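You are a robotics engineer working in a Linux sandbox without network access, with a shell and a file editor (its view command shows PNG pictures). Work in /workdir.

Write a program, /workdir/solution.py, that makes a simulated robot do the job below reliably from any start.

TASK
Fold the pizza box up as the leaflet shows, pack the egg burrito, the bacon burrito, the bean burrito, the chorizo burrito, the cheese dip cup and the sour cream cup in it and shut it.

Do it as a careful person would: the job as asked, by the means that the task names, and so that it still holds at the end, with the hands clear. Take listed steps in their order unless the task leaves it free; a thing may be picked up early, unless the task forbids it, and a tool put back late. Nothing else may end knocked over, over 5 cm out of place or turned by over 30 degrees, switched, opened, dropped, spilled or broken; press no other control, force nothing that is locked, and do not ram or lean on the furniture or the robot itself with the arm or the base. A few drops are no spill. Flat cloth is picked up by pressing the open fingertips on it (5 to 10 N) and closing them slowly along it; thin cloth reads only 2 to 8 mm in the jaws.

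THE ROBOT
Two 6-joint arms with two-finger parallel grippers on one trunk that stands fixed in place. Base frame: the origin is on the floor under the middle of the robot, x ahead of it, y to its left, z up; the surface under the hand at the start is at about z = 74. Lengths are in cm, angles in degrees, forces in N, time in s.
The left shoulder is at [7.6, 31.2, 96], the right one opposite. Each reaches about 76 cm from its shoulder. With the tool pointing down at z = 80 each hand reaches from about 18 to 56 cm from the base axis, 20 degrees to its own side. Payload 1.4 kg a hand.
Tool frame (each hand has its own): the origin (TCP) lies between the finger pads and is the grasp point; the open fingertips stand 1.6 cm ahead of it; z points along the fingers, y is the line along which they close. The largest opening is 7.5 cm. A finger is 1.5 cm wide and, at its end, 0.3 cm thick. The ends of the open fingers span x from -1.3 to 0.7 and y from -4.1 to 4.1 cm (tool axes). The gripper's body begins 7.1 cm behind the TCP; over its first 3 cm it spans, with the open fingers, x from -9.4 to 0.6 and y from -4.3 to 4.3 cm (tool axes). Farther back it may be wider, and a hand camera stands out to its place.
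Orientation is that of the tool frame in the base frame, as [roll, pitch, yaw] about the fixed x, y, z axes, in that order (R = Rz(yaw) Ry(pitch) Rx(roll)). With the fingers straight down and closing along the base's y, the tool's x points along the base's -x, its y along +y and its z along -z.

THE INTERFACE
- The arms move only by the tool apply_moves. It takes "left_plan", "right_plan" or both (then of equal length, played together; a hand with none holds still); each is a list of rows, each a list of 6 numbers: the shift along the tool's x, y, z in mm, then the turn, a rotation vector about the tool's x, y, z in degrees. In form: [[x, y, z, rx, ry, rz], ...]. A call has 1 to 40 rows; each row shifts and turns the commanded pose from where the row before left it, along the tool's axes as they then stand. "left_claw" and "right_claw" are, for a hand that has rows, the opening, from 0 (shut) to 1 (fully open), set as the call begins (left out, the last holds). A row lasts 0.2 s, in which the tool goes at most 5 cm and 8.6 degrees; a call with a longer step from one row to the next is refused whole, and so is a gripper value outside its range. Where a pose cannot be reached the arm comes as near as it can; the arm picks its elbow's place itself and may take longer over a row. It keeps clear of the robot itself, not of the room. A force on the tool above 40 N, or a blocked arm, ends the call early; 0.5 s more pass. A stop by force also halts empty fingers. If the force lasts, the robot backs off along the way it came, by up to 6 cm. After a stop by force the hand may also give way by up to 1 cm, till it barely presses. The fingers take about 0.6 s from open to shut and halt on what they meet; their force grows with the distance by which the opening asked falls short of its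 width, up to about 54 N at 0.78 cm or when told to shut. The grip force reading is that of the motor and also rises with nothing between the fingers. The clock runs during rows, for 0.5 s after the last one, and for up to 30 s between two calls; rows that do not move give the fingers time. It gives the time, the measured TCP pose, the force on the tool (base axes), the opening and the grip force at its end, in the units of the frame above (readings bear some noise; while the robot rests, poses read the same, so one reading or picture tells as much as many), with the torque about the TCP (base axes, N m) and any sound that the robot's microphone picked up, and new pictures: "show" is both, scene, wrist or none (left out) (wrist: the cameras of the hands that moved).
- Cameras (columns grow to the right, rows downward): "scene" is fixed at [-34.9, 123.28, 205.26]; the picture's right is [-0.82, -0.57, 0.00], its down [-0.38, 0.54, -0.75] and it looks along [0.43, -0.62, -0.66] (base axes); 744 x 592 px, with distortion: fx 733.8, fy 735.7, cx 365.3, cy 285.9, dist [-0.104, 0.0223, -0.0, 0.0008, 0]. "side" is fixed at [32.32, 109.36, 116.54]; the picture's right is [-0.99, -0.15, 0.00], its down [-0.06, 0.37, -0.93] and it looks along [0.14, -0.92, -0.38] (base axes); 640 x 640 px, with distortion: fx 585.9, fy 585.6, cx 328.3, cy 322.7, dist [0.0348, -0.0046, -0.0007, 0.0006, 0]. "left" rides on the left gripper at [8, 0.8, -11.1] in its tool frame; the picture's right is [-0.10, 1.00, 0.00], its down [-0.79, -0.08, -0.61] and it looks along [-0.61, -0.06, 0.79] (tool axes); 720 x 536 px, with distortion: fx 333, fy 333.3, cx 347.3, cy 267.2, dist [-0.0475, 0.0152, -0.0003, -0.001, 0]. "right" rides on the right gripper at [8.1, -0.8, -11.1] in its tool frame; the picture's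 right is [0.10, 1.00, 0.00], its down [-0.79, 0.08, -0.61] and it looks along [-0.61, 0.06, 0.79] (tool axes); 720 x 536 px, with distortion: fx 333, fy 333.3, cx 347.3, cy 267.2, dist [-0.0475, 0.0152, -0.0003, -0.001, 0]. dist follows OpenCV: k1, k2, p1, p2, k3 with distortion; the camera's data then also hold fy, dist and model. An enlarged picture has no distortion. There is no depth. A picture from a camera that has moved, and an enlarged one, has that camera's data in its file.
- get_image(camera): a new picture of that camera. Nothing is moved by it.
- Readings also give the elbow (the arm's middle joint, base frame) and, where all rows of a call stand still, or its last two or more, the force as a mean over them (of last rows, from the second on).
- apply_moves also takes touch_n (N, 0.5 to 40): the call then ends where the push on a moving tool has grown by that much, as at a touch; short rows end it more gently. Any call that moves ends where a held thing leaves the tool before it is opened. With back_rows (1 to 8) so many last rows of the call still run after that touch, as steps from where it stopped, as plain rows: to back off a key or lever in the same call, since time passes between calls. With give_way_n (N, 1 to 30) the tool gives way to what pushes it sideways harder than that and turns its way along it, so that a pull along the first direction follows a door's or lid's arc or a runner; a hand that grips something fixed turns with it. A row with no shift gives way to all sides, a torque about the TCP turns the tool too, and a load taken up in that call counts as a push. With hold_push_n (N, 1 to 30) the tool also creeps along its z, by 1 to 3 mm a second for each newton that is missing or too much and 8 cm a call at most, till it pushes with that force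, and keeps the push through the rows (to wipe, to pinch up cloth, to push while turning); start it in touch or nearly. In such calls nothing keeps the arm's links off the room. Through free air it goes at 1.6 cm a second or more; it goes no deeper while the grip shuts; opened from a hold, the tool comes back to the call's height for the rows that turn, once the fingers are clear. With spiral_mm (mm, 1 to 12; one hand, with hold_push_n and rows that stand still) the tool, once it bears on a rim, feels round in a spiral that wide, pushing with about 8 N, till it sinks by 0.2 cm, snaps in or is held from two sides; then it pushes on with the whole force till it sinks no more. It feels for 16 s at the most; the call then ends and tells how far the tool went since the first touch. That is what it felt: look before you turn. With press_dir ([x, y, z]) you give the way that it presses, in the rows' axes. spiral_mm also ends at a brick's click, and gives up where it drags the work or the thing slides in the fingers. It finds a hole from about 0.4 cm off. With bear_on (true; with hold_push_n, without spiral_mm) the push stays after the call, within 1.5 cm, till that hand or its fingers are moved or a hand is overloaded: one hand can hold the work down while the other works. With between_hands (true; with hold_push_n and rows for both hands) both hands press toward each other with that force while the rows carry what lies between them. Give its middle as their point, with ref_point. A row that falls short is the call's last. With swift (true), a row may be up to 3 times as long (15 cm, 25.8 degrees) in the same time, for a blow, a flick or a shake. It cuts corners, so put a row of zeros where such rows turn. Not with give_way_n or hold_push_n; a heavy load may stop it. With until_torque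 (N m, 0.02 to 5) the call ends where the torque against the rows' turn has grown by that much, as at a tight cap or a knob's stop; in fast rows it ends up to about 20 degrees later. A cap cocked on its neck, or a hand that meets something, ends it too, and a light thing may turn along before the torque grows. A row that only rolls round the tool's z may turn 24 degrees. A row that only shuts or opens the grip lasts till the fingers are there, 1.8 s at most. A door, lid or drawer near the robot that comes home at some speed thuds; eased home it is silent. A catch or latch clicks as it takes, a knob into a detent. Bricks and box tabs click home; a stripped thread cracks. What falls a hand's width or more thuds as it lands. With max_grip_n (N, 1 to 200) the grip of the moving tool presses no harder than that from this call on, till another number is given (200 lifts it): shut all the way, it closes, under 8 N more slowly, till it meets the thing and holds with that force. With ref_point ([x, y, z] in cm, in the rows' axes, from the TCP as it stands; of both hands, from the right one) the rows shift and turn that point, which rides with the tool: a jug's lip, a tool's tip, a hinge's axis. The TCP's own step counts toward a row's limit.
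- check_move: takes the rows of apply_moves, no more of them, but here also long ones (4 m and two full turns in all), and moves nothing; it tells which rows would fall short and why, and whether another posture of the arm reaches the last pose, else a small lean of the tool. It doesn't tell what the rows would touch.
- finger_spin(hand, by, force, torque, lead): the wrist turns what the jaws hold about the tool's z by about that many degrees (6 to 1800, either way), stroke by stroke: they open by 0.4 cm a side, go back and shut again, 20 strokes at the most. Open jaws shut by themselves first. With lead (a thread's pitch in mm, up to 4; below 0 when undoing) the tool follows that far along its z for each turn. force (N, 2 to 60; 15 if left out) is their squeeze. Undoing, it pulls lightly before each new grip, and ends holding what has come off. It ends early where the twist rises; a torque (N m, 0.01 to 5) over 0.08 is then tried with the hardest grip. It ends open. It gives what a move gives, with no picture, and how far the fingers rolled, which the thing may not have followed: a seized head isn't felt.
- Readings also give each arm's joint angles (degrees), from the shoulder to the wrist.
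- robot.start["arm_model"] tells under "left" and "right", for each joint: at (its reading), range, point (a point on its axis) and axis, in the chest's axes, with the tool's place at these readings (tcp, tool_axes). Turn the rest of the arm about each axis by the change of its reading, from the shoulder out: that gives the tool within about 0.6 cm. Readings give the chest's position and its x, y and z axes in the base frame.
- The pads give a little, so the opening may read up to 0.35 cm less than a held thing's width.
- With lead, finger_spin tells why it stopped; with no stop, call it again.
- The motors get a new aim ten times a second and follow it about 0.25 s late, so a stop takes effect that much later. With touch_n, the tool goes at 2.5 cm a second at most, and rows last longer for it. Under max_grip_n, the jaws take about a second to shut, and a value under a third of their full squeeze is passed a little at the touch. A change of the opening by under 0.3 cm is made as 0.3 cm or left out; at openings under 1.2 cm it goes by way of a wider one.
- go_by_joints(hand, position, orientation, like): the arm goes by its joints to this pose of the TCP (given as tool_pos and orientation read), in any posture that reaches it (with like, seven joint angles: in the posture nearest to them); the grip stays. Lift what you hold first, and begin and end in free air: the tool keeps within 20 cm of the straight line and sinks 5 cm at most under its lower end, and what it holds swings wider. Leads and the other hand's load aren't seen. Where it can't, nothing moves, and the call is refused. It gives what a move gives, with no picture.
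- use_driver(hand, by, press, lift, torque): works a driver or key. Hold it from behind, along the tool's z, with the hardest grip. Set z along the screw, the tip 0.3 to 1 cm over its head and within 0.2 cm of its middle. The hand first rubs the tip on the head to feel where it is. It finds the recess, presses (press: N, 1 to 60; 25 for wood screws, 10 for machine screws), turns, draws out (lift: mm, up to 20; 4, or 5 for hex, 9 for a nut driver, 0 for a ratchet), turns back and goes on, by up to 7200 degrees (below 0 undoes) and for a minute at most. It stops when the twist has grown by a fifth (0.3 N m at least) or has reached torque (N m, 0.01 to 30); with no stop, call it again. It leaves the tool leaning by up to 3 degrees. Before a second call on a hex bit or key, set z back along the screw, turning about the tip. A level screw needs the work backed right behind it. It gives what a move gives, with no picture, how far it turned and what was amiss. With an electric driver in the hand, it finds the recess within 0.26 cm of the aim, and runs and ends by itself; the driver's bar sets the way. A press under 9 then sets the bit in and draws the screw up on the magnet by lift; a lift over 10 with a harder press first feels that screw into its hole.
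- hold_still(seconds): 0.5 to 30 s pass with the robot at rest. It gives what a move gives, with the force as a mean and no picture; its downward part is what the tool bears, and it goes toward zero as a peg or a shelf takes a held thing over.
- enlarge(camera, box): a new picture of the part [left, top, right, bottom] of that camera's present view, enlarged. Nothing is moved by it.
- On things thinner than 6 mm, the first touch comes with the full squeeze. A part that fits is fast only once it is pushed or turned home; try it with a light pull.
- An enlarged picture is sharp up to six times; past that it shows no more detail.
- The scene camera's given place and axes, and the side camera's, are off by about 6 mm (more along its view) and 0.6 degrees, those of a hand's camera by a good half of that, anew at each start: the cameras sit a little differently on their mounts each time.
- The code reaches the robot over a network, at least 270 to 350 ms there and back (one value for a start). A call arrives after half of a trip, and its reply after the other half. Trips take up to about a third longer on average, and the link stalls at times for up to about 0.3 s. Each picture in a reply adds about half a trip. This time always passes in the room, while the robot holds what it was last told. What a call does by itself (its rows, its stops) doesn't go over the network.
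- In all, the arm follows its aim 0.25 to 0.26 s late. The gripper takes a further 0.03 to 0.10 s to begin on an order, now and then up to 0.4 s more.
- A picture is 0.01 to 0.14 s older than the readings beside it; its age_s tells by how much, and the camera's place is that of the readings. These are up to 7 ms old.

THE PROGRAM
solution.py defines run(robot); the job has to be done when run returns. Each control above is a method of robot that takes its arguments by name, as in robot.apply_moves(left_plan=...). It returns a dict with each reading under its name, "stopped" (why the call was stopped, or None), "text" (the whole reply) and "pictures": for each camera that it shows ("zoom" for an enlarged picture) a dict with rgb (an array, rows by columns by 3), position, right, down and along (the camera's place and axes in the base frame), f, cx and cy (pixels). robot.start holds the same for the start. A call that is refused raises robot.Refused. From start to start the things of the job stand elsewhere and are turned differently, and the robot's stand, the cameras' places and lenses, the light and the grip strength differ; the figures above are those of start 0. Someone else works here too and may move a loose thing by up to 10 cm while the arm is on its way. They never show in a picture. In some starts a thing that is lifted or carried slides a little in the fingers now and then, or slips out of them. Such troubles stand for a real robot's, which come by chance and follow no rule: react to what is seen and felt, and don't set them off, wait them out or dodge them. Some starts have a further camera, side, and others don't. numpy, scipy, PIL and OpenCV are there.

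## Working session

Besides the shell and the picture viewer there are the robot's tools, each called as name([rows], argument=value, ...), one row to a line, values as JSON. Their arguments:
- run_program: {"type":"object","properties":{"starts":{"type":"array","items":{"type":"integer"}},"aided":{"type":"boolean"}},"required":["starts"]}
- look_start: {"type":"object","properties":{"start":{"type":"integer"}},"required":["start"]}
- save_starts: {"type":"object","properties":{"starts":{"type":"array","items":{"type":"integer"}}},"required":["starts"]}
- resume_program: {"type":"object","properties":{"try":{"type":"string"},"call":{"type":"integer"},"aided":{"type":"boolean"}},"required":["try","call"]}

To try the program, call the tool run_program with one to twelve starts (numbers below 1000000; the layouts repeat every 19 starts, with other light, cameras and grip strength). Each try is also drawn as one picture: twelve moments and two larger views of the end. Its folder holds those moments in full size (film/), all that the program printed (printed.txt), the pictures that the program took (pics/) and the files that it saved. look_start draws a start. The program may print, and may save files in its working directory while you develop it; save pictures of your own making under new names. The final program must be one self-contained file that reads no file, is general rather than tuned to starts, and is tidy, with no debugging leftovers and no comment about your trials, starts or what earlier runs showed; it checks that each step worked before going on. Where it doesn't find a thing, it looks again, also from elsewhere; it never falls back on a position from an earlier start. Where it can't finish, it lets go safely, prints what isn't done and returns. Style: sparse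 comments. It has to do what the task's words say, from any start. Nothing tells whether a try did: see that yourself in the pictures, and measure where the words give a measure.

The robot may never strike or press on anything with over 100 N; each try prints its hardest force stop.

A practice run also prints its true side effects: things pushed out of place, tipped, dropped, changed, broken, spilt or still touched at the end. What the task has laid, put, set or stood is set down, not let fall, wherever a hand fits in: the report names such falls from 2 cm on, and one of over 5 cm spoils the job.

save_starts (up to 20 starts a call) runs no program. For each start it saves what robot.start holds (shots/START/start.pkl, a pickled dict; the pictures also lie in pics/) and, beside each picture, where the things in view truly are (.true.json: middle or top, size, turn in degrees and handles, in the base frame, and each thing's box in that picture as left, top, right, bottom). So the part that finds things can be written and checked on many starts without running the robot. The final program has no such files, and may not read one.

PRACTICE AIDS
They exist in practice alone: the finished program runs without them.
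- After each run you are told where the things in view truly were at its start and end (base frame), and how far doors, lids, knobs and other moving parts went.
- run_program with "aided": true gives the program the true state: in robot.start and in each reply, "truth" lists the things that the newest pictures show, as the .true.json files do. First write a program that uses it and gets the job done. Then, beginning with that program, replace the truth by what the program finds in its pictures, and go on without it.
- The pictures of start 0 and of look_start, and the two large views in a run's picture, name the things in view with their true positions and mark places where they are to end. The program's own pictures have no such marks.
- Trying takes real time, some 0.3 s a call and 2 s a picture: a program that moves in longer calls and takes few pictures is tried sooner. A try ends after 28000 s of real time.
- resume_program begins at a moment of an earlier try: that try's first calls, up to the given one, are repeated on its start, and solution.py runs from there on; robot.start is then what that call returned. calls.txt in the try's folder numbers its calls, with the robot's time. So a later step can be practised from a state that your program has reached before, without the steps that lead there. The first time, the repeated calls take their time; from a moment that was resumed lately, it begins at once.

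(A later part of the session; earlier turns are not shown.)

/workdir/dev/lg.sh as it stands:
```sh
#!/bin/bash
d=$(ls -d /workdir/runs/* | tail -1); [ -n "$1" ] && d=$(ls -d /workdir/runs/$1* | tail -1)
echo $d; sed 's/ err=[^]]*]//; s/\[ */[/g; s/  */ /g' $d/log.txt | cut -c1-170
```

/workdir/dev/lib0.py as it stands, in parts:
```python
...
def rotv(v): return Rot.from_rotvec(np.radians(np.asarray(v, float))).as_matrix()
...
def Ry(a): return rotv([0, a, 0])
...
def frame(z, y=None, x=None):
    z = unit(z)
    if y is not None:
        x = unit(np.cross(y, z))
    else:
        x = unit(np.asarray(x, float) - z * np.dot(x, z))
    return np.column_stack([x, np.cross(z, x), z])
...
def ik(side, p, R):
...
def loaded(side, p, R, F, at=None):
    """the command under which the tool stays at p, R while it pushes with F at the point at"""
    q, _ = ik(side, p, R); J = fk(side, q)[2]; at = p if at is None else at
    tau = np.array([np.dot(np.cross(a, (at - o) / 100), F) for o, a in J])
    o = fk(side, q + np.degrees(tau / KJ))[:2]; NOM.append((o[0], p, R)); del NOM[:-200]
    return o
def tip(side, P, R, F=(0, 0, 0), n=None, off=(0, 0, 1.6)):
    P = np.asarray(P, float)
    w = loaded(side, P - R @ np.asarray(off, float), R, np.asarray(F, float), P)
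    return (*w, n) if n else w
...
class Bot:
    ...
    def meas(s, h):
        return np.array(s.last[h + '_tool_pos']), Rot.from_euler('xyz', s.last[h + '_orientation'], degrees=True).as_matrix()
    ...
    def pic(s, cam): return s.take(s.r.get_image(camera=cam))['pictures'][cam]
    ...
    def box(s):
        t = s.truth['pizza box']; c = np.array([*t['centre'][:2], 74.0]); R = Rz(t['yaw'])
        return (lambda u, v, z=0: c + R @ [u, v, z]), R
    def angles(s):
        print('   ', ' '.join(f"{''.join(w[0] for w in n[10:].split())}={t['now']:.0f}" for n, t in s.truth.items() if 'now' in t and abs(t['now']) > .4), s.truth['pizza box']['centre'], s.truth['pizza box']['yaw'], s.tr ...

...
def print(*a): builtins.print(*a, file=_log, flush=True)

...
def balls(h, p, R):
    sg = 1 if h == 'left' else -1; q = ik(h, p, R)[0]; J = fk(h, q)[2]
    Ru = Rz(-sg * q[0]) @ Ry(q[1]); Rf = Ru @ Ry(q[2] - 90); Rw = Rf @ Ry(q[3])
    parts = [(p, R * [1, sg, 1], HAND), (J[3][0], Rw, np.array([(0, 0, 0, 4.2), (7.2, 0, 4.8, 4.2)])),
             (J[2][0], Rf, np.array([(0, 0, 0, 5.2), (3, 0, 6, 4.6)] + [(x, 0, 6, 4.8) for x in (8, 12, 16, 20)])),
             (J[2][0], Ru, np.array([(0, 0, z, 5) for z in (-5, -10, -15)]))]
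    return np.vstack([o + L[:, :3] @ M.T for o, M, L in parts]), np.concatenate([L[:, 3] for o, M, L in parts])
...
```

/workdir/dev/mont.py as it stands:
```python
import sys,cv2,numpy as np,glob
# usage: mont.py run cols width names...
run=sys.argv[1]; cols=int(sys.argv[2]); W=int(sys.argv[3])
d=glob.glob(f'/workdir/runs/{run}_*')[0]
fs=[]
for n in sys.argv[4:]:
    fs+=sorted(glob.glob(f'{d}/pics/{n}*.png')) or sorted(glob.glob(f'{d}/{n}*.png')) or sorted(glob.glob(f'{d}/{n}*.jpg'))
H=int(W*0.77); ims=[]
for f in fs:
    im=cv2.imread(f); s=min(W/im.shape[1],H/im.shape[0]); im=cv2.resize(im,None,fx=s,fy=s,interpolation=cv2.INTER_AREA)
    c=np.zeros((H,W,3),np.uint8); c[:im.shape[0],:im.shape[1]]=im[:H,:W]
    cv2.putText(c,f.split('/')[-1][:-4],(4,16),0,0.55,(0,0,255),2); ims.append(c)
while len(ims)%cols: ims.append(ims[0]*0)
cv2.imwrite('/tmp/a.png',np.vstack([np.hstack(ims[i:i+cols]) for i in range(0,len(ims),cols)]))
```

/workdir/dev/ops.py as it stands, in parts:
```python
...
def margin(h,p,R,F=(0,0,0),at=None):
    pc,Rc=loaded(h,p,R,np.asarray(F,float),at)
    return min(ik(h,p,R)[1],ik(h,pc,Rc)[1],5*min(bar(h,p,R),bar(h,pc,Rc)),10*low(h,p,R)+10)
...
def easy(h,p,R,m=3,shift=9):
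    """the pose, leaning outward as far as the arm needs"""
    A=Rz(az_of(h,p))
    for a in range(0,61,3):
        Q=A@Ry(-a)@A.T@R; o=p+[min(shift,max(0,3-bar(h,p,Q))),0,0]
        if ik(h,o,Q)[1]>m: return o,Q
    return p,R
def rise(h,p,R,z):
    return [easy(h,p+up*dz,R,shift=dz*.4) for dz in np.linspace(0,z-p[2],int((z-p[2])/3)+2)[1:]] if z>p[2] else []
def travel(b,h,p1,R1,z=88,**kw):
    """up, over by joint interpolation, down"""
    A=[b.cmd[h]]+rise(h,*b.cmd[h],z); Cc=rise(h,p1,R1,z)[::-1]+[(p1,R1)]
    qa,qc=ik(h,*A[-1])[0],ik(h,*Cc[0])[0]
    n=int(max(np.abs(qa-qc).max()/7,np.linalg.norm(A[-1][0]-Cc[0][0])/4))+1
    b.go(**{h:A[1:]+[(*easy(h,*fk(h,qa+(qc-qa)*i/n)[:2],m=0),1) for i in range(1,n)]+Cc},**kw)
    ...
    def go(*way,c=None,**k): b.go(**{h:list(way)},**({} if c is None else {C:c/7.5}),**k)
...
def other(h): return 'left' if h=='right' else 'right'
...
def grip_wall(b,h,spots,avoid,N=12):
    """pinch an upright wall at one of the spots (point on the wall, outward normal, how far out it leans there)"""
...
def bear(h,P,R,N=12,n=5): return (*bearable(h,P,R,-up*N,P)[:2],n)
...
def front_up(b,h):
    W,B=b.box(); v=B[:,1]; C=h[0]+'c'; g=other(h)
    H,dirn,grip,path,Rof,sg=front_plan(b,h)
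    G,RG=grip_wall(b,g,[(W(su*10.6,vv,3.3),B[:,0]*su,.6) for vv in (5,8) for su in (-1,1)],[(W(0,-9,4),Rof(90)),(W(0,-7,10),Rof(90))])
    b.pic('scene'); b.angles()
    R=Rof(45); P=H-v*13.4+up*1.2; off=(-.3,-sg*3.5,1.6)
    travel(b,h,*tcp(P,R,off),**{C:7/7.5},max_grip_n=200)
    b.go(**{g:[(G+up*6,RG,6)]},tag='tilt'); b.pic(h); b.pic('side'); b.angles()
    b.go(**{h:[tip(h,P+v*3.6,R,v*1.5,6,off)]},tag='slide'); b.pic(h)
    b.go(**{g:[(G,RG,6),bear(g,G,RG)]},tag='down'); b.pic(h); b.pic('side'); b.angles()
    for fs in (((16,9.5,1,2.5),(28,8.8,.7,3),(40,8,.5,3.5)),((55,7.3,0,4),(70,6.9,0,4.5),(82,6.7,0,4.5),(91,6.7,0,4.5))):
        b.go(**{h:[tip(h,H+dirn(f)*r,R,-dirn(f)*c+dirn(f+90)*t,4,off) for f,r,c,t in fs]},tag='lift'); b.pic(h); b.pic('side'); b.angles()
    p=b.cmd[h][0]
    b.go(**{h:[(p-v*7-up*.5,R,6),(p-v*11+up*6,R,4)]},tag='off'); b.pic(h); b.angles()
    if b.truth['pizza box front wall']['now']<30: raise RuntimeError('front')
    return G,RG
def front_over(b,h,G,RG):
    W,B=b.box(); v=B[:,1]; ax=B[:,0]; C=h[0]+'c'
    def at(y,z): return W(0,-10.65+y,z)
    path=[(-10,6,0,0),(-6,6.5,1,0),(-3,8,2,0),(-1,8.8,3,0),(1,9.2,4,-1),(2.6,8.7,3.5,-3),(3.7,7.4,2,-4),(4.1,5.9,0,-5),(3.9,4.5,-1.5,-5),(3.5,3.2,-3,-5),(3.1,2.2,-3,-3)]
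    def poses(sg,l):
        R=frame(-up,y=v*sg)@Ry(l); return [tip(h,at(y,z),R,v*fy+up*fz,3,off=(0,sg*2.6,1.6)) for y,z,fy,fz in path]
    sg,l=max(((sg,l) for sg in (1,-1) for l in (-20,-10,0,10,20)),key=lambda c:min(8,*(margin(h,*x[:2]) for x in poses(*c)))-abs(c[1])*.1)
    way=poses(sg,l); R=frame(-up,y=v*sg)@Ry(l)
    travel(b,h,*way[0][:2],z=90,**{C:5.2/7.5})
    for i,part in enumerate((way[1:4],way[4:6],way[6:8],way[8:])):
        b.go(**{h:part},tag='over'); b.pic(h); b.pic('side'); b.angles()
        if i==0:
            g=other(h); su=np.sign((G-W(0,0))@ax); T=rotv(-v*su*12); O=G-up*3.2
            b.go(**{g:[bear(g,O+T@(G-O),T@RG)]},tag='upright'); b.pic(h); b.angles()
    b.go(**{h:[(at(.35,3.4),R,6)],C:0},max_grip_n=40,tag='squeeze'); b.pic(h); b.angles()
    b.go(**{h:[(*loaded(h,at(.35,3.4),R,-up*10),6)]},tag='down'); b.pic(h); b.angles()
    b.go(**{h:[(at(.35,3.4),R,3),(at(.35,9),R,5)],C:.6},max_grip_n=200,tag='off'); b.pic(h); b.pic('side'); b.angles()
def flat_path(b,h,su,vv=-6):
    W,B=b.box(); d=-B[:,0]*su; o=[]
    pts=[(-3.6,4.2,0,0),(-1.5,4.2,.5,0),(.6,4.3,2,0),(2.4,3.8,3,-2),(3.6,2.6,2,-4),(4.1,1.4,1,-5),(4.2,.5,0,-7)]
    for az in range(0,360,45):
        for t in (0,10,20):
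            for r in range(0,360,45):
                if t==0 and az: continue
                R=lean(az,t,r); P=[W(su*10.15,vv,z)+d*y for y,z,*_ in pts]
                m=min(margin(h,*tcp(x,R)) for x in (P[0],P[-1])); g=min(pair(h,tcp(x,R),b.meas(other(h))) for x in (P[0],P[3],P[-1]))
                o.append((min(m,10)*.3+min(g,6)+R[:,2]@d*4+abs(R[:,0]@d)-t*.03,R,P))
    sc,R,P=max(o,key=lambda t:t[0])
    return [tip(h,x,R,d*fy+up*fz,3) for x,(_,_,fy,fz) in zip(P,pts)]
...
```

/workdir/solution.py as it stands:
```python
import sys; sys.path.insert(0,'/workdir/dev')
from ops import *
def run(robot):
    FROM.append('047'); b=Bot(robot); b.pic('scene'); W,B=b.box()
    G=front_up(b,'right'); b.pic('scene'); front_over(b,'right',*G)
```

resume_program(try="047_start10", call=102, aided=true)

```text
start 10: the program crashed; ended at 252 s after 21 calls; force stops 1, the hardest at 40 N; side effects: order box left side is still touched; picture: runs/048_start10/film.png
truly, at the start (base frame, cm): pizza box middle [39.1, -0.7, 74.1], turned 25.0 degrees; egg burrito middle [30.6, -44.4, 75.8], turned -110.0 degrees; pizza box inside top [39.0, -0.6, 74.3], turned 25.0 degrees; bacon burrito middle [26.3, -29.7, 75.8], turned 110.0 degrees; bean burrito middle [58.6, -35.5, 75.8], turned 59.0 degrees; chorizo burrito middle [43.3, -40.5, 75.8], turned 118.0 degrees; cheese dip cup middle [61.8, 28.2, 75.7], turned -179.0 degrees; sour cream cup middle [72.3, 32.2, 75.7], turned -144.0 degrees; pizza box right lid wing middle [38.5, 28.5, 74.1], turned to 0.0 degrees (shut 90.0, open 0.0); pizza box lid flap middle [22.6, 34.4, 74.1], turned to 0.0 degrees (shut 90.0, open 0.0); pizza box lid middle [27.9, 23.1, 74.1], turned to 0.0 degrees (shut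 90.0, open 0.0); pizza box right back ear middle [45.2, 16.7, 74.1], turned to 0.0 degrees (shut 90.0, open 0.0); pizza box left lid wing middle [17.0, 18.4, 74.1], turned to 0.0 degrees (shut 90.0, open 0.0); pizza box back wall middle [33.4, 11.4, 74.1], turned to -0.0 degrees (shut 90.0, open 0.0); peg tin middle [38.0, -94.0, 76.2], turned -90.0 degrees; pizza box left front ear middle [33.1, -18.2, 74.1], turned to -0.0 degrees (shut 90.0, open 0.0)
truly, at the end (base frame, cm): pizza box middle [38.0, -2.2, 74.1], turned 17.0 degrees; egg burrito middle [30.6, -44.4, 75.8], turned -110.0 degrees; pizza box inside top [38.0, -2.0, 74.3], turned 17.0 degrees; bacon burrito middle [26.3, -29.7, 75.8], turned 110.0 degrees; bean burrito middle [58.6, -35.5, 75.8], turned 59.0 degrees; chorizo burrito middle [43.3, -40.5, 75.8], turned 118.0 degrees; cheese dip cup middle [61.8, 28.2, 75.7], turned -179.0 degrees; sour cream cup middle [72.3, 32.2, 75.7], turned -144.0 degrees; pizza box left back ear middle [24.1, 7.4, 76.9], turned to 0.0 degrees (shut 90.0, open 0.0); pizza box left side middle [28.1, -5.3, 76.9], turned to 85.1 degrees (shut 90.0, open 0.0); pizza box left front ear middle [34.1, -15.0, 77.1], turned to 75.9 degrees (shut 90.0, open 0.0); pizza box front wall middle [42.0, -15.0, 74.2], turned to -0.0 degrees (shut 90.0, open 0.0); pizza box back wall middle [34.0, 10.7, 74.2], turned to 0.2 degrees (shut 90.0, open 0.0); pizza box right front ear middle [49.9, -11.1, 77.5], turned to 53.6 degrees (shut 90.0, open 0.0); pizza box wall top middle [43.0, -17.9, 74.2], turned to 0.3 degrees (shut 90.0, open 0.0); pizza box right side middle [48.4, 1.1, 76.8], turned to 73.4 degrees (shut 90.0, open 0.0)
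truly, parts that move: pizza box right lid wing turns from 90 (shut) to 0 (open) degrees: 0 at the start, 0 to 0.7 on the way, 0.7 at the end; pizza box lid flap turns from 90 (shut) to 0 (open) degrees: 0 at the start, 0 to 0 on the way, 0 at the end; pizza box lid turns from 90 (shut) to 0 (open) degrees: 0 at the start, -0.1 to 0 on the way, -0.1 at the end; pizza box right back ear turns from 90 (shut) to 0 (open) degrees: 0 at the start, 0 to 0 on the way, -0 at the end; pizza box left lid wing turns from 90 (shut) to 0 (open) degrees: 0 at the start, 0 to 0.2 on the way, 0.2 at the end; pizza box back wall turns from 90 (shut) to 0 (open) degrees: -0 at the start, -3.6 to 0.2 on the way, 0.2 at the end; pizza box left front ear turns from 90 (shut) to 0 (open) degrees: -0 at the start, -1.5 to 142.3 on the way, 75.9 at the end; pizza box inner wall turns from 90 (shut) to 0 (open) degrees: -0 at the start, -0 to 0.5 on the way, 0.5 at the end
Traceback (most recent call last):
  File "solution.py", line 5, in run
    G=front_up(b,'right'); b.pic('scene'); front_over(b,'right',*G)
  File "/workdir/dev/ops.py", line 183, in front_up
    b.go(**{h:[(p-v*7-up*.5,R,6),(p-v*11+up*6,R,4)]},tag='off'); b.pic(h); b.angles()
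    ~~~~^^^^^^^^^^^^^^^^^^^^^^^^^^^^^^^^^^^^^^^^^^^^^^^^^^^^^^^
  File "/workdir/dev/lib0.py", line 98, in go
    if m[1] < 0: raise RuntimeError(f'REACH {h} {np.round(m[0])} {m[1]:.1f} {tag}')
                 ^^^^^^^^^^^^^^^^^^^^^^^^^^^^^^^^^^^^^^^^^^^^^^^^^^^^^^^^^^^^^^^^^^
RuntimeError: REACH right [  1.  52.  57.  89.  48. -25.] -0.7 off
```

```bash
cd /workdir; dev/lg.sh | cut -c1-150 | tail -n +8
```

```text
#5 grip l p=[26.1 2.4 76.5] F=[-2.7 0.9 5.8] w=0.2 g=42.8
 lfe=76 ls=85 rfe=54 [37.8, -2.6, 74.2] 17.0 0
#7 r p=[45. -23.1 78.6] F=[0.9 -1.8 1.6] w=7.0 g=0.0
#8 tilt l p=[26.1 2.6 82.5] F=[-2.8 0.8 4. ] w=0.2 g=42.6
 lfe=76 bw=-4 ls=75 rfe=54 [37.6, -2.6, 78.3] 16.0 10
 TXT ['stopped in row 3 (right hand): the force on the tool passed its limit at 40 N (the readings are from after the stop); the commanded pose is now
#11 slide r p=[44.5 -22.6 78.1] F=[0. 0. 0.] w=7.0 g=0.1
 gap 0.8 arms 20.2 at #13 down row 10 [array([24., 4., 75.])]
#13 down l p=[26.1 2.8 76.4] F=[-2.6 0.6 -6. ] w=0.2 g=43.2
 lfe=76 fw=1 ls=85 rfe=54 [37.8, -2.5, 74.1] 16.0 0
#16 lift r p=[42.2 -15.4 83.9] F=[0.1 -0.4 0.7] w=7.0 g=0.2
 lfe=76 ls=85 iw=0 rfe=54 [38.0, -2.1, 74.1] 18.0 0
#19 lift r p=[40. -9.1 85.2] F=[-0.3 -1. -0.1] w=7.0 g=0.1
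 lfe=76 ls=85 iw=0 rfe=54 rs=73 [38.0, -2.2, 74.1] 17.0 0
```

```bash
cd /workdir; ls runs/048_start10/pics | grep png | tr '\n' ' '; grep -A14 '^# 11 ' runs/048_start10/text.txt | cut -c1-250 | grep -v left_; python dev/mont.py 048 3 560 '*_side' '*_right' | head; python - <<'E'
import cv2,numpy as np,glob
fs=sorted(glob.glob('/workdir/runs/048_start10/pics/*.png'))
sel=[f for f in fs if 'right' in f][:2]+[f for f in fs if 'side' in f][1:2]
cv2.imwrite('/tmp/a.png',np.hstack([cv2.resize(cv2.imread(f),(600,480)) for f in sel]))
E
```

```text
131_scene.png 134_left.png 136_scene.png 139_right.png 140_side.png 142_right.png 145_right.png 146_side.png 148_right.png 149_side.png 151_right.png 152_side.png # 11 stopped in row 3 (right hand): the force on the tool passed its limit at 40 N (the readings are from after the stop); the commanded pose is now the measured one t: 237.4
right_tool_pos: [44.5, -22.65, 78.11]
right_orientation: [133.9, -1.6, -160.9]
right_contact_force: [-0.2, -0.1, -0.6]
right_wrist_torque: [0.0, -0.06, 0.02]
right_gripper_width: 7.0
right_gripper_force: 0.1
```

View /tmp/a.png

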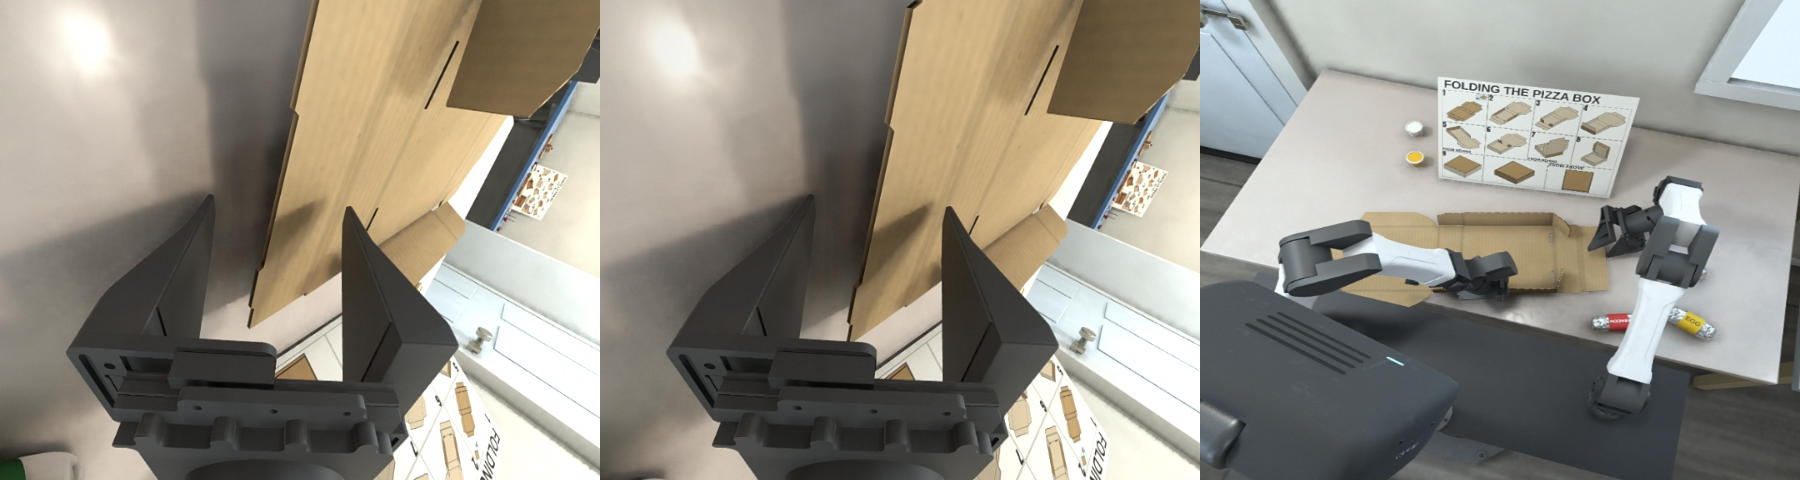

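```bash
cd /workdir; grep -E '^# (7|11) ' -A18 runs/048_start10/text.txt | grep -E '^#|right_(joint|contact|tool|orient|elbow)|right joints' | cut -c1-330; python - <<'E'
import sys,os; sys.path.insert(0,'/workdir/dev'); os.chdir('/tmp/dry')
import pickle,numpy as np
from lib0 import ik,fk,balls
D=pickle.load(open('/workdir/runs/048_start10/data.pkl','rb'))
for d in D:
    if d[0]=='right': print(np.round(d[1],1),np.round(ik('right',d[1],d[2])[0]),np.round(ik('right',*d[8])[0]),d[6], np.round(balls('right',d[1],d[2])[0][:,2]-balls('right',d[1],d[2])[1]-74,1)[:13].min())
E
```

```text
# 7 None t: 232.9
right_tool_pos: [45.02, -23.11, 78.59]
right_orientation: [134.5, -0.7, -160.5]
right_contact_force: [-1.6, -0.6, 2.0]
right_joint angles: [-3.4, 68.1, 0.0, 56.2, 77.9, 49.2, -30.9]
right_elbow: [32.4, -31.61, 105.89]
right joints allow a turn about the tool's z of: [150.0, -90.0]
# 11 stopped in row 3 (right hand): the force on the tool passed its limit at 40 N (the readings are from after the stop); the commanded pose is now the measured one t: 237.4
right_tool_pos: [44.5, -22.65, 78.11]
right_orientation: [133.9, -1.6, -160.9]
right_contact_force: [-0.2, -0.1, -0.6]
right_joint angles: [-3.0, 67.9, 0.0, 58.2, 76.5, 48.7, -29.9]
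right_elbow: [32.43, -31.41, 106.0]
right joints allow a turn about the tool's z of: [150.0, -90.0]
[ 45.  -23.1  78.6] [ -3.  68.  56.  78.  49. -31.] [ -4.  68.  56.  77.  50. -30.] [-1.6, -0.6, 2.0] 1.1
[ 44.5 -22.6  78.1] [ -3.  68.  58.  77.  49. -30.] [ -3.  68.  58.  77.  49. -30.] [-0.2, -0.1, -0.6] 0.6
[ 42.2 -15.4  83.9] [  5.  54.  71.  70.  43. -19.] [  6.  53.  71.  70.  43. -19.] [-0.9, -1.6, 0.2] 6.3
[40.  -9.1 85.2] [14. 48. 80. 59. 41. -8.] [14. 48. 79. 59. 41. -8.] [4.1, 0.0, -2.1] 7.5
```

```bash
cd /workdir; python - <<'E'
s=open('dev/ops.py').read()
s=s.replace("P=H-v*13.4+up*1.2;","P=H-v*13.4+up*2.3;").replace("((16,9.5,1,2.5),(28,8.8,.7,3)","((20,9.5,1,2.5),(30,8.8,.7,3)")
s=s.replace("b.go(**{h:[(p-v*7-up*.5,R,6),(p-v*11+up*6,R,4)]},tag='off')","b.go(**{h:[(p-v*7-up*.5,R,6),easy(h,p-v*11+up*4,R)]},tag='off')")
open('dev/ops.py','w').write(s)
E
python dev/dry.py 10 38.1 -1.8 17
```

```text
dry ok
```

resume_program(try="047_start10", call=102, aided=true)

```text
start 10: the program ran to its end; ended at 284 s after 46 calls; force stops 0; side effects: order box inner is still touched; order box left side is still touched; picture: runs/049_start10/film.png
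truly, at the start (base frame, cm): pizza box middle [39.1, -0.7, 74.1], turned 25.0 degrees; egg burrito middle [30.6, -44.4, 75.8], turned -110.0 degrees; pizza box inside top [39.0, -0.6, 74.3], turned 25.0 degrees; bacon burrito middle [26.3, -29.7, 75.8], turned 110.0 degrees; bean burrito middle [58.6, -35.5, 75.8], turned 59.0 degrees; chorizo burrito middle [43.3, -40.5, 75.8], turned 118.0 degrees; cheese dip cup middle [61.8, 28.2, 75.7], turned -179.0 degrees; sour cream cup middle [72.3, 32.2, 75.7], turned -144.0 degrees; pizza box right lid wing middle [38.5, 28.5, 74.1], turned to 0.0 degrees (shut 90.0, open 0.0); pizza box lid flap middle [22.6, 34.4, 74.1], turned to 0.0 degrees (shut 90.0, open 0.0); pizza box lid middle [27.9, 23.1, 74.1], turned to 0.0 degrees (shut 90.0, open 0.0); pizza box right back ear middle [45.2, 16.7, 74.1], turned to 0.0 degrees (shut 90.0, open 0.0); pizza box left lid wing middle [17.0, 18.4, 74.1], turned to 0.0 degrees (shut 90.0, open 0.0); pizza box back wall middle [33.4, 11.4, 74.1], turned to -0.0 degrees (shut 90.0, open 0.0); peg tin middle [38.0, -94.0, 76.2], turned -90.0 degrees; pizza box left front ear middle [33.1, -18.2, 74.1], turned to -0.0 degrees (shut 90.0, open 0.0)
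truly, at the end (base frame, cm): pizza box middle [38.2, -2.1, 74.1], turned 17.0 degrees; egg burrito middle [30.6, -44.4, 75.8], turned -110.0 degrees; pizza box inside top [38.2, -2.0, 74.3], turned 17.0 degrees; bacon burrito middle [26.3, -29.7, 75.8], turned 110.0 degrees; bean burrito middle [58.6, -35.5, 75.8], turned 59.0 degrees; chorizo burrito middle [43.3, -40.5, 75.8], turned 118.0 degrees; cheese dip cup middle [61.8, 28.2, 75.7], turned -179.0 degrees; sour cream cup middle [72.3, 32.2, 75.7], turned -144.0 degrees; pizza box wall top middle [41.2, -12.0, 79.8], turned to 60.4 degrees (shut 90.0, open 0.0); pizza box inner wall middle [40.4, -9.3, 81.1], turned to 5.3 degrees (shut 90.0, open 0.0); pizza box front wall middle [41.3, -12.3, 76.9], turned to 90.4 degrees (shut 90.0, open 0.0); pizza box left back ear middle [24.7, 7.6, 76.9], turned to 0.0 degrees (shut 90.0, open 0.0); pizza box left side middle [28.6, -5.0, 76.9], turned to 92.1 degrees (shut 90.0, open 0.0); pizza box left front ear middle [34.4, -14.1, 76.8], turned to 90.1 degrees (shut 90.0, open 0.0); pizza box right front ear middle [48.6, -8.8, 77.4], turned to 107.2 degrees (shut 90.0, open 0.0); pizza box back wall middle [34.3, 10.7, 74.1], turned to 0.1 degrees (shut 90.0, open 0.0)
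truly, parts that move: pizza box right lid wing turns from 90 (shut) to 0 (open) degrees: 0 at the start, 0 to 0 on the way, 0 at the end; pizza box lid flap turns from 90 (shut) to 0 (open) degrees: 0 at the start, 0 to 0 on the way, 0 at the end; pizza box lid turns from 90 (shut) to 0 (open) degrees: 0 at the start, 0 to 0 on the way, 0 at the end; pizza box right back ear turns from 90 (shut) to 0 (open) degrees: 0 at the start, 0 to 0 on the way, -0 at the end; pizza box left lid wing turns from 90 (shut) to 0 (open) degrees: 0 at the start, 0 to 0 on the way, 0 at the end; pizza box back wall turns from 90 (shut) to 0 (open) degrees: -0 at the start, -4.5 to 0.6 on the way, 0.1 at the end; pizza box left front ear turns from 90 (shut) to 0 (open) degrees: -0 at the start, -0 to 94.5 on the way, 90.1 at the end; pizza box front wall turns from 90 (shut) to 0 (open) degrees: 0.1 at the start, 0.1 to 90.8 on the way, 90.4 at the end
```

```bash
cd /workdir; dev/lg.sh | cut -c1-150 | tail -n +10
```

```text
#7 r p=[45.1 -23.3 79.8] F=[0.8 -1.2 0.9] w=7.0 g=0.0
#8 tilt l p=[26. 2.6 82.5] F=[-2.7 0.9 4.1] w=0.2 g=43.0
 lfe=76 bw=-3 ls=76 rfe=54 [37.7, -2.6, 78.3] 16.0 10
#11 slide r p=[43.7 -19.8 79.3] F=[-0.6 -0. 1.8] w=7.0 g=0.5
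 gap 0.8 arms 17.1 at #13 down row 10 [array([24., 4., 75.])]
#13 down l p=[26. 2.9 76.5] F=[-2.3 0.4 -6.8] w=0.2 g=43.6
 lfe=76 bw=1 fw=10 ls=87 wt=5 iw=4 rfe=54 [37.8, -2.3, 74.4] 17.0 2
#16 lift r p=[42.7 -16.6 82.7] F=[-0.9 2.5 3.2] w=7.04 g=2.0
 lfe=78 fw=33 ls=85 wt=8 iw=6 rfe=56 [37.8, -2.1, 74.1] 17.0 0
#19 lift r p=[40.6 -10.6 84.8] F=[-1.7 4.7 -1.2] w=7.04 g=1.2
 lfe=94 fw=91 ls=85 wt=4 iw=2 rfe=92 [37.8, -2.1, 74.1] 17.0 0
#22 off r p=[43.4 -19.3 89. ] F=[0.5 -1.1 1.4] w=7.0 g=0.1
 lfe=82 fw=46 ls=85 wt=1 iw=1 rfe=63 [37.8, -2.1, 74.1] 17.0 0
#25 r p=[44.1 -23.9 81.1] F=[0.7 -1.3 1.8] w=5.2 g=0.1
#26 over r p=[41.2 -14.6 84.2] F=[0.2 0.2 0.7] w=5.2 g=0.0
 lfe=90 fw=90 ls=85 wt=5 iw=5 rfe=92 [37.9, -2.1, 74.1] 17.0 0
#29 upright l p=[26.6 3. 76.6] F=[-1.6 -0.6 -7.8] w=0.27 g=46.5
 lfe=90 fw=90 ls=92 wt=6 iw=6 rfe=92 [38.1, -2.1, 74.1] 17.0 0
#31 over r p=[40.9 -13.2 84.2] F=[-1.7 4.7 -3.2] w=5.13 g=0.0
 lfe=90 fw=90 ls=92 wt=17 iw=12 rfe=97 [38.2, -2.1, 74.1] 17.0 0
#34 over r p=[40.4 -11.9 82.5] F=[-0.4 1.4 -9.9] w=5.17 g=0.1
 lfe=90 fw=90 ls=92 wt=60 iw=12 rfe=118 [38.2, -2.1, 74.1] 17.0 0
#37 over r p=[40.6 -12.2 81.8] F=[1.9 -1.7 -20.5] w=5.2 g=0.1
 lfe=90 fw=90 ls=92 wt=68 iw=13 rfe=126 [38.2, -2.1, 74.1] 17.0 0
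#40 squeeze r p=[40. -9.9 81.7] F=[2.3 -1.8 -17.9] w=0.0 g=38.1
 lfe=90 fw=89 ls=92 wt=73 iw=10 rfe=128 [38.2, -2.1, 74.1] 17.0 0
#42 down r p=[39.8 -10. 81.3] F=[2.1 -1.3 -26. ] w=0.0 g=37.8
 lfe=90 fw=89 ls=92 wt=74 iw=12 rfe=130 [38.2, -2.1, 74.1] 17.0 0
#44 off r p=[40.4 -11.8 82.9] F=[0.2 0.2 0.4] w=4.45 g=0.0
 lfe=90 fw=90 ls=92 wt=60 iw=5 rfe=107 [38.2, -2.1, 74.1] 17.0 0
```

```bash
cd /workdir; python - <<'E'
s=open('dev/ops.py').read()
a=s.index("def front_over"); c=s.index("def flat_path")
s=s[:a]+'''def upright(b,g,G,RG,a=12,N=12):
    W,B=b.box(); su=np.sign((G-W(0,0))@B[:,0]); T=rotv(-B[:,1]*su*a); O=G-up*3.2
    b.go(**{g:[bear(g,O+T@(G-O),T@RG,N)]},tag='upright')
def front_over(b,h,G,RG):
    W,B=b.box(); v=B[:,1]; ax=B[:,0]; C=h[0]+'c'; g=other(h); su=np.sign((G-W(0,0))@ax)
    def at(y,z): return W(0,-10.65+y,z)
    def arc(a,r=4.6): return at(.3+r*np.sin(np.radians(a)),5.8+r*np.cos(np.radians(a)))
    def nrm(a): return v*np.cos(np.radians(a))-up*np.sin(np.radians(a))
    def Rof(t,sg,l): return rotv(ax*t)@frame(-up,y=v*sg)@Ry(l)
    sg,l=max(((sg,l) for sg in (1,-1) for l in (-20,-10,0,10,20)),key=lambda c:min(8,*(margin(h,at(y,z),Rof(t,*c)) for y,z,t in ((-12,9,15),(2,9,15),(0,3,0))))-abs(c[1])*.1)
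    def pose(P,F,t=15,w=6.6,n=3): return tip(h,P,Rof(t,sg,l),F,n,off=(0,sg*w/2,1.6))
    def look(): b.pic(h); b.pic('side'); b.angles()
    travel(b,h,*pose(at(-9,7.5),(0,0,0))[:2],z=90,**{C:6.6/7.5})
    b.go(**{h:[pose(at(-6,9),v*1),pose(at(-3,10),v*2),pose(arc(-8),v*3)]},tag='stop'); look()
    upright(b,g,G,RG)
    b.go(**{h:[pose(arc(a),nrm(a)*4.5) for a in (15,35,55,75)]},tag='over'); look()
    p,R=b.meas(g); b.go(**{g:[(p,R,4)]}); b.go(**{g:[(p,R,2),*rise(g,p,R,85)],g[0]+'c':.45},max_grip_n=200,tag='leave'); look()
    G,RG=grip_wall(b,g,[(W(-su*10.6,vv,3.3),-B[:,0]*su,.8) for vv in (5,8)],[(at(0,3),Rof(0,sg,l)),b.meas(h)]); look()
    upright(b,g,G,RG); look()
    for part,w in (((90,105),6.6),((120,135),5.8),((150,),4.5)):
        b.go(**{h:[pose(arc(a),nrm(a)*5,15-(a-90)*.15,w) for a in part],C:w/7.5},tag='over'); look()
    R=Rof(0,sg,l)
    b.go(**{h:[(at(.35,3.4),R,8)],C:0},max_grip_n=40,tag='squeeze'); look()
    b.go(**{h:[(*loaded(h,at(.35,3.4),R,-up*10),6)]},tag='down'); look()
    b.go(**{h:[(at(.35,3.4),R,3),(at(.35,10),R,5)],C:.6},max_grip_n=200,tag='off'); look()
'''+s[c:]
open('dev/ops.py','w').write(s)
E
cat > solution.py <<'E'
import sys; sys.path.insert(0,'/workdir/dev')
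from ops import *
def run(robot):
    FROM.append('049'); b=Bot(robot); b.pic('scene'); W,B=b.box()
    G=b.meas('left') if robot.start['t'] else (W(-10.6,5,3.3),frame(-up,y=-B[:,0]*-1)@Ry(-28))
    front_over(b,'right',G[0]*[1,1,0]+[0,0,77.3],G[1])
E
python dev/dry.py 10 38.1 -1.8 17; grep -v '^    ' /tmp/dry/log.txt | grep -v '^#'; sed -n 123,128p runs/049_start10/calls.txt
```

```text
dry ok
grip 1 50 6.3 1.0 1 -28
123 251.8 s get_image
124 254.6 s apply_moves
125 255.0 s get_image
126 255.5 s get_image
127 259.6 s apply_moves
128 262.2 s apply_moves
```

resume_program(try="049_start10", call=126, aided=true)

```text
start 10: the program ran to its end; ended at 305 s after 40 calls; force stops 0; side effects: order box right side is still touched; picture: runs/050_start10/film.png
truly, at the start (base frame, cm): pizza box middle [39.1, -0.7, 74.1], turned 25.0 degrees; egg burrito middle [30.6, -44.4, 75.8], turned -110.0 degrees; pizza box inside top [39.0, -0.6, 74.3], turned 25.0 degrees; bacon burrito middle [26.3, -29.7, 75.8], turned 110.0 degrees; bean burrito middle [58.6, -35.5, 75.8], turned 59.0 degrees; chorizo burrito middle [43.3, -40.5, 75.8], turned 118.0 degrees; cheese dip cup middle [61.8, 28.2, 75.7], turned -179.0 degrees; sour cream cup middle [72.3, 32.2, 75.7], turned -144.0 degrees; pizza box right lid wing middle [38.5, 28.5, 74.1], turned to 0.0 degrees (shut 90.0, open 0.0); pizza box lid flap middle [22.6, 34.4, 74.1], turned to 0.0 degrees (shut 90.0, open 0.0); pizza box lid middle [27.9, 23.1, 74.1], turned to 0.0 degrees (shut 90.0, open 0.0); pizza box right back ear middle [45.2, 16.7, 74.1], turned to 0.0 degrees (shut 90.0, open 0.0); pizza box left lid wing middle [17.0, 18.4, 74.1], turned to 0.0 degrees (shut 90.0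, open 0.0); pizza box back wall middle [33.4, 11.4, 74.1], turned to -0.0 degrees (shut 90.0, open 0.0); peg tin middle [38.0, -94.0, 76.2], turned -90.0 degrees; pizza box left front ear middle [33.1, -18.2, 74.1], turned to -0.0 degrees (shut 90.0, open 0.0)
truly, at the end (base frame, cm): pizza box middle [37.1, -1.8, 74.1], turned 18.0 degrees; egg burrito middle [30.6, -44.4, 75.8], turned -110.0 degrees; pizza box inside top [37.0, -1.6, 74.3], turned 18.0 degrees; bacon burrito middle [26.3, -29.7, 75.8], turned 110.0 degrees; bean burrito middle [58.6, -35.5, 75.8], turned 59.0 degrees; chorizo burrito middle [43.3, -40.5, 75.8], turned 118.0 degrees; cheese dip cup middle [61.8, 28.2, 75.7], turned -179.0 degrees; sour cream cup middle [72.3, 32.2, 75.7], turned -144.0 degrees; pizza box wall top middle [40.3, -11.6, 79.8], turned to 69.8 degrees (shut 90.0, open 0.0); pizza box inner wall middle [39.5, -9.1, 78.5], turned to 51.4 degrees (shut 90.0, open 0.0); pizza box right back ear middle [42.6, 13.9, 76.9], turned to -0.0 degrees (shut 90.0, open 0.0); pizza box front wall middle [40.4, -11.9, 76.9], turned to 90.0 degrees (shut 90.0, open 0.0); pizza box right side middle [46.7, 1.3, 76.9], turned to 91.5 degrees (shut 90.0, open 0.0); pizza box left front ear middle [33.3, -13.9, 77.0], turned to 89.6 degrees (shut 90.0, open 0.0); pizza box right front ear middle [47.1, -9.4, 76.8], turned to 89.6 degrees (shut 90.0, open 0.0); pizza box back wall middle [33.0, 11.0, 74.2], turned to 0.1 degrees (shut 90.0, open 0.0)
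truly, parts that move: pizza box right lid wing turns from 90 (shut) to 0 (open) degrees: 0 at the start, 0 to 0 on the way, 0 at the end; pizza box lid flap turns from 90 (shut) to 0 (open) degrees: 0 at the start, 0 to 0 on the way, 0 at the end; pizza box lid turns from 90 (shut) to 0 (open) degrees: 0 at the start, 0 to 0 on the way, 0 at the end; pizza box right back ear turns from 90 (shut) to 0 (open) degrees: 0 at the start, 0 to 0 on the way, -0 at the end; pizza box left lid wing turns from 90 (shut) to 0 (open) degrees: 0 at the start, 0 to 0 on the way, 0 at the end; pizza box back wall turns from 90 (shut) to 0 (open) degrees: -0 at the start, -4.5 to 0.6 on the way, 0.1 at the end; pizza box left front ear turns from 90 (shut) to 0 (open) degrees: -0 at the start, -0 to 94.5 on the way, 89.6 at the end; pizza box front wall turns from 90 (shut) to 0 (open) degrees: 0.1 at the start, 0.1 to 90.8 on the way, 90 at the end
```

```bash
cd /workdir; dev/lg.sh | cut -c1-150
```

```text
/workdir/runs/050_start10
resumed [array([-1.8, 1.3, -1.2]), array([0.4, -0.3, 0.3])]
#2 r p=[44.1 -24. 81.7] F=[0.7 -1.2 2.2] w=6.6 g=0.0
#3 stop r p=[41.4 -15.2 84.6] F=[0.2 0.7 2.6] w=6.6 g=0.1
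 ls=85 iw=5 wt=6 fw=90 rfe=92 lfe=90 [37.9, -2.1, 74.1] 17.0 0
 gap 1.4 arms 10.8 at #6 upright row 0 [array([24., 4., 75.])]
#6 upright l p=[26.8 3.2 76.6] F=[-1. 0.7 -6.8] w=0.27 g=45.3
#7 over r p=[40.5 -12. 82.1] F=[-0.4 3.2 -6.6] w=6.6 g=0.0
 ls=92 iw=13 wt=59 fw=90 rfe=118 lfe=90 [38.3, -2.1, 74.1] 16.0 0
#10 l p=[26.8 3.2 76.7] F=[-0.4 0. -0.5] w=0.24 g=44.1
#11 leave l p=[26.9 3.2 84.6] F=[-1.2 0.9 2. ] w=3.33 g=0.1
 ls=92 iw=12 wt=61 fw=90 rfe=119 lfe=90 [38.3, -1.9, 74.1] 16.0 0
grip 1 51 6.3 1.0 1 -28
#14 l p=[46.5 8.7 81.8] F=[-0.9 0.7 0.5] w=4.56 g=0.0
#15 l p=[46.5 8.8 77.4] F=[-1.1 0.4 0.2] w=4.56 g=0.1
#17 grip l p=[45.9 8.5 77.5] F=[-0.6 0.4 -0.4] w=0.27 g=45.3
 ls=92 iw=11 wt=70 fw=90 rfe=90 lfe=90 rs=91 [38.3, -1.5, 74.2] 15.0 0
#20 upright l p=[44.6 9.4 77.1] F=[2.6 -1.7 -15.4] w=0.68 g=54.0
 ls=92 iw=10 wt=71 fw=90 rfe=90 lfe=90 rs=92 [37.5, -1.2, 74.1] 18.0 0
#23 over r p=[40. -11.4 79.4] F=[0.8 -1.2 -4.9] w=6.6 g=0.1
 ls=92 iw=40 wt=79 fw=90 rfe=90 lfe=90 rs=92 [37.5, -1.2, 74.1] 18.0 0
#26 over r p=[40.2 -12.2 77.4] F=[1.6 -3.2 -2.2] w=5.85 g=1.7
 ls=92 iw=73 wt=84 fw=90 rfe=90 lfe=90 rs=92 [37.4, -1.3, 74.1] 18.0 0
#29 over r p=[40. -12.1 77.1] F=[2.1 -4.4 -2.1] w=4.56 g=1.8
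 ls=92 iw=80 wt=84 fw=90 rfe=90 lfe=90 rs=92 [37.3, -1.4, 74.1] 18.0 0
#32 squeeze r p=[39.4 -11. 77.3] F=[1.5 -2. -0.2] w=1.97 g=30.1
 ls=92 iw=86 wt=80 fw=90 rfe=90 lfe=90 rs=92 [37.2, -1.8, 74.2] 18.0 0
#35 down r p=[39.4 -11. 77. ] F=[1.3 -1.8 -8.6] w=1.8 g=30.4
 ls=92 iw=91 wt=77 fw=90 rfe=90 lfe=90 rs=92 [37.1, -1.8, 74.1] 18.0 0
#38 off r p=[40. -11.2 83.5] F=[1.1 -1.9 1.9] w=4.45 g=0.0
 ls=92 iw=51 wt=71 fw=90 rfe=90 lfe=90 rs=92 [37.1, -1.8, 74.1] 18.0 0
```

```bash
cd /workdir; python - <<'E'
import cv2,numpy as np,glob
fs=sorted(glob.glob('/workdir/runs/050_start10/pics/*right.png'))
print([f[-13:] for f in fs])
cv2.imwrite('/tmp/a.png',np.hstack([cv2.resize(cv2.imread(f)[:420,150:560],None,fx=1.4,fy=1.4) for f in (fs[-4],fs[-2],fs[-1])]))
E
tail -12 runs/050_start10/calls.txt; grep -i -E 'sound|click|thud' runs/050_start10/text.txt | head
```

```text
['163_right.png', '167_right.png', '172_right.png', '178_right.png', '181_right.png', '185_right.png', '188_right.png', '191_right.png', '194_right.png', '197_right.png', '201_right.png']
155 293.5 s apply_moves
156 293.9 s get_image
157 294.4 s get_image
158 297.0 s apply_moves
159 297.4 s get_image
160 297.9 s get_image
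161 300.1 s apply_moves
162 300.5 s get_image
163 301.0 s get_image
164 303.6 s apply_moves
165 303.9 s get_image
166 304.4 s get_image
```

View /tmp/a.png

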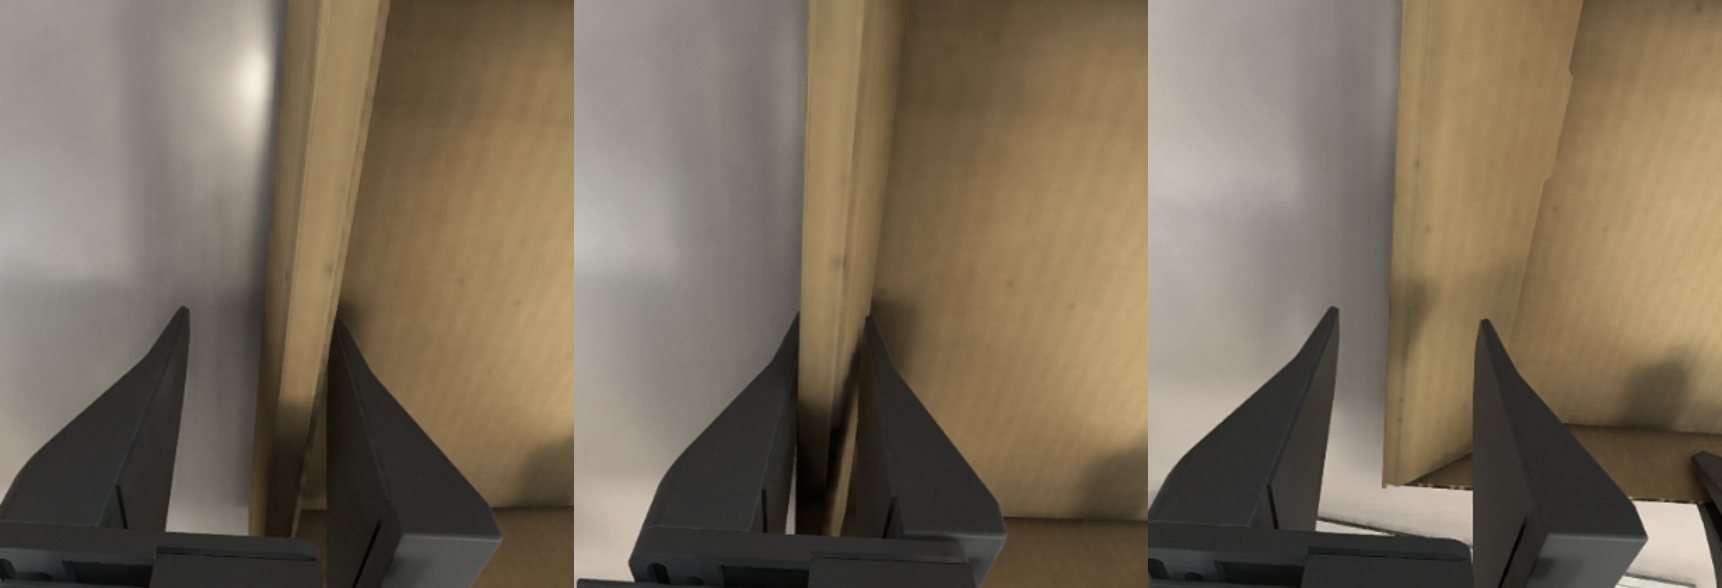

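```bash
cd /workdir; cat > solution.py <<'E'
import sys; sys.path.insert(0,'/workdir/dev')
from ops import *
def run(robot):
    FROM.append('050'); b=Bot(robot); b.pic('scene'); W,B=b.box(); h='right'
    p,R=b.cmd[h]
    def look(): b.pic(h); b.angles()
    b.go(right=[(p,R,8)],rc=0,max_grip_n=200,tag='hard'); look()
    b.go(right=[(p+up*.6,R,4),(p+up*.6,R,3)],tag='pull'); look()
    b.go(right=[(p-up*.8,R,4)],rc=.35,tag='open'); look()
    b.go(right=[(p-up*.8,R,8)],rc=0,tag='low'); look()
    b.go(right=[(p-up*.8,R,3),(p+up*6,R,5)],rc=.6,tag='off'); look()
E
```

```text
(no output)
```

resume_program(try="050_start10", call=160, aided=true)

```text
start 10: the program ran to its end; ended at 313 s after 11 calls; force stops 0; side effects: order box right side is still touched; picture: runs/051_start10/film.png
truly, at the start (base frame, cm): pizza box middle [39.1, -0.7, 74.1], turned 25.0 degrees; egg burrito middle [30.6, -44.4, 75.8], turned -110.0 degrees; pizza box inside top [39.0, -0.6, 74.3], turned 25.0 degrees; bacon burrito middle [26.3, -29.7, 75.8], turned 110.0 degrees; bean burrito middle [58.6, -35.5, 75.8], turned 59.0 degrees; chorizo burrito middle [43.3, -40.5, 75.8], turned 118.0 degrees; cheese dip cup middle [61.8, 28.2, 75.7], turned -179.0 degrees; sour cream cup middle [72.3, 32.2, 75.7], turned -144.0 degrees; pizza box right lid wing middle [38.5, 28.5, 74.1], turned to 0.0 degrees (shut 90.0, open 0.0); pizza box lid flap middle [22.6, 34.4, 74.1], turned to 0.0 degrees (shut 90.0, open 0.0); pizza box lid middle [27.9, 23.1, 74.1], turned to 0.0 degrees (shut 90.0, open 0.0); pizza box right back ear middle [45.2, 16.7, 74.1], turned to 0.0 degrees (shut 90.0, open 0.0); pizza box left lid wing middle [17.0, 18.4, 74.1],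 turned to 0.0 degrees (shut 90.0, open 0.0); pizza box back wall middle [33.4, 11.4, 74.1], turned to -0.0 degrees (shut 90.0, open 0.0); peg tin middle [38.0, -94.0, 76.2], turned -90.0 degrees; pizza box left front ear middle [33.1, -18.2, 74.1], turned to -0.0 degrees (shut 90.0, open 0.0)
truly, at the end (base frame, cm): pizza box middle [37.0, -1.9, 74.2], turned 17.0 degrees; egg burrito middle [30.6, -44.4, 75.8], turned -110.0 degrees; pizza box inside top [36.9, -1.7, 74.4], turned 17.0 degrees; bacon burrito middle [26.3, -29.7, 75.8], turned 110.0 degrees; bean burrito middle [58.6, -35.5, 75.8], turned 59.0 degrees; chorizo burrito middle [43.3, -40.5, 75.8], turned 118.0 degrees; cheese dip cup middle [61.8, 28.2, 75.7], turned -179.0 degrees; sour cream cup middle [72.3, 32.2, 75.7], turned -144.0 degrees; pizza box wall top middle [40.1, -11.7, 79.9], turned to 64.9 degrees (shut 90.0, open 0.0); pizza box inner wall middle [39.4, -9.5, 78.3], turned to 66.3 degrees (shut 90.0, open 0.0); pizza box front wall middle [40.2, -12.0, 77.0], turned to 89.9 degrees (shut 90.0, open 0.0); pizza box right back ear middle [42.6, 13.8, 76.9], turned to -0.0 degrees (shut 90.0, open 0.0); pizza box right side middle [46.6, 1.2, 77.0], turned to 91.7 degrees (shut 90.0, open 0.0); pizza box right front ear middle [46.9, -9.6, 76.9], turned to 89.6 degrees (shut 90.0, open 0.0); pizza box back wall middle [32.9, 10.9, 74.1], turned to 0.4 degrees (shut 90.0, open 0.0); pizza box left side middle [27.2, -4.9, 77.0], turned to 88.1 degrees (shut 90.0, open 0.0)
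truly, parts that move: pizza box right lid wing turns from 90 (shut) to 0 (open) degrees: 0 at the start, 0 to 0 on the way, 0 at the end; pizza box lid flap turns from 90 (shut) to 0 (open) degrees: 0 at the start, 0 to 0 on the way, 0 at the end; pizza box lid turns from 90 (shut) to 0 (open) degrees: 0 at the start, 0 to 0 on the way, 0 at the end; pizza box right back ear turns from 90 (shut) to 0 (open) degrees: 0 at the start, 0 to 0 on the way, -0 at the end; pizza box left lid wing turns from 90 (shut) to 0 (open) degrees: 0 at the start, 0 to 0 on the way, 0 at the end; pizza box back wall turns from 90 (shut) to 0 (open) degrees: -0 at the start, -0 to 0.4 on the way, 0.4 at the end; pizza box left front ear turns from 90 (shut) to 0 (open) degrees: -0 at the start, -0 to 90.1 on the way, 89.7 at the end; pizza box left back ear turns from 90 (shut) to 0 (open) degrees: 0 at the start, 0 to 0 on the way, 0 at the end
```

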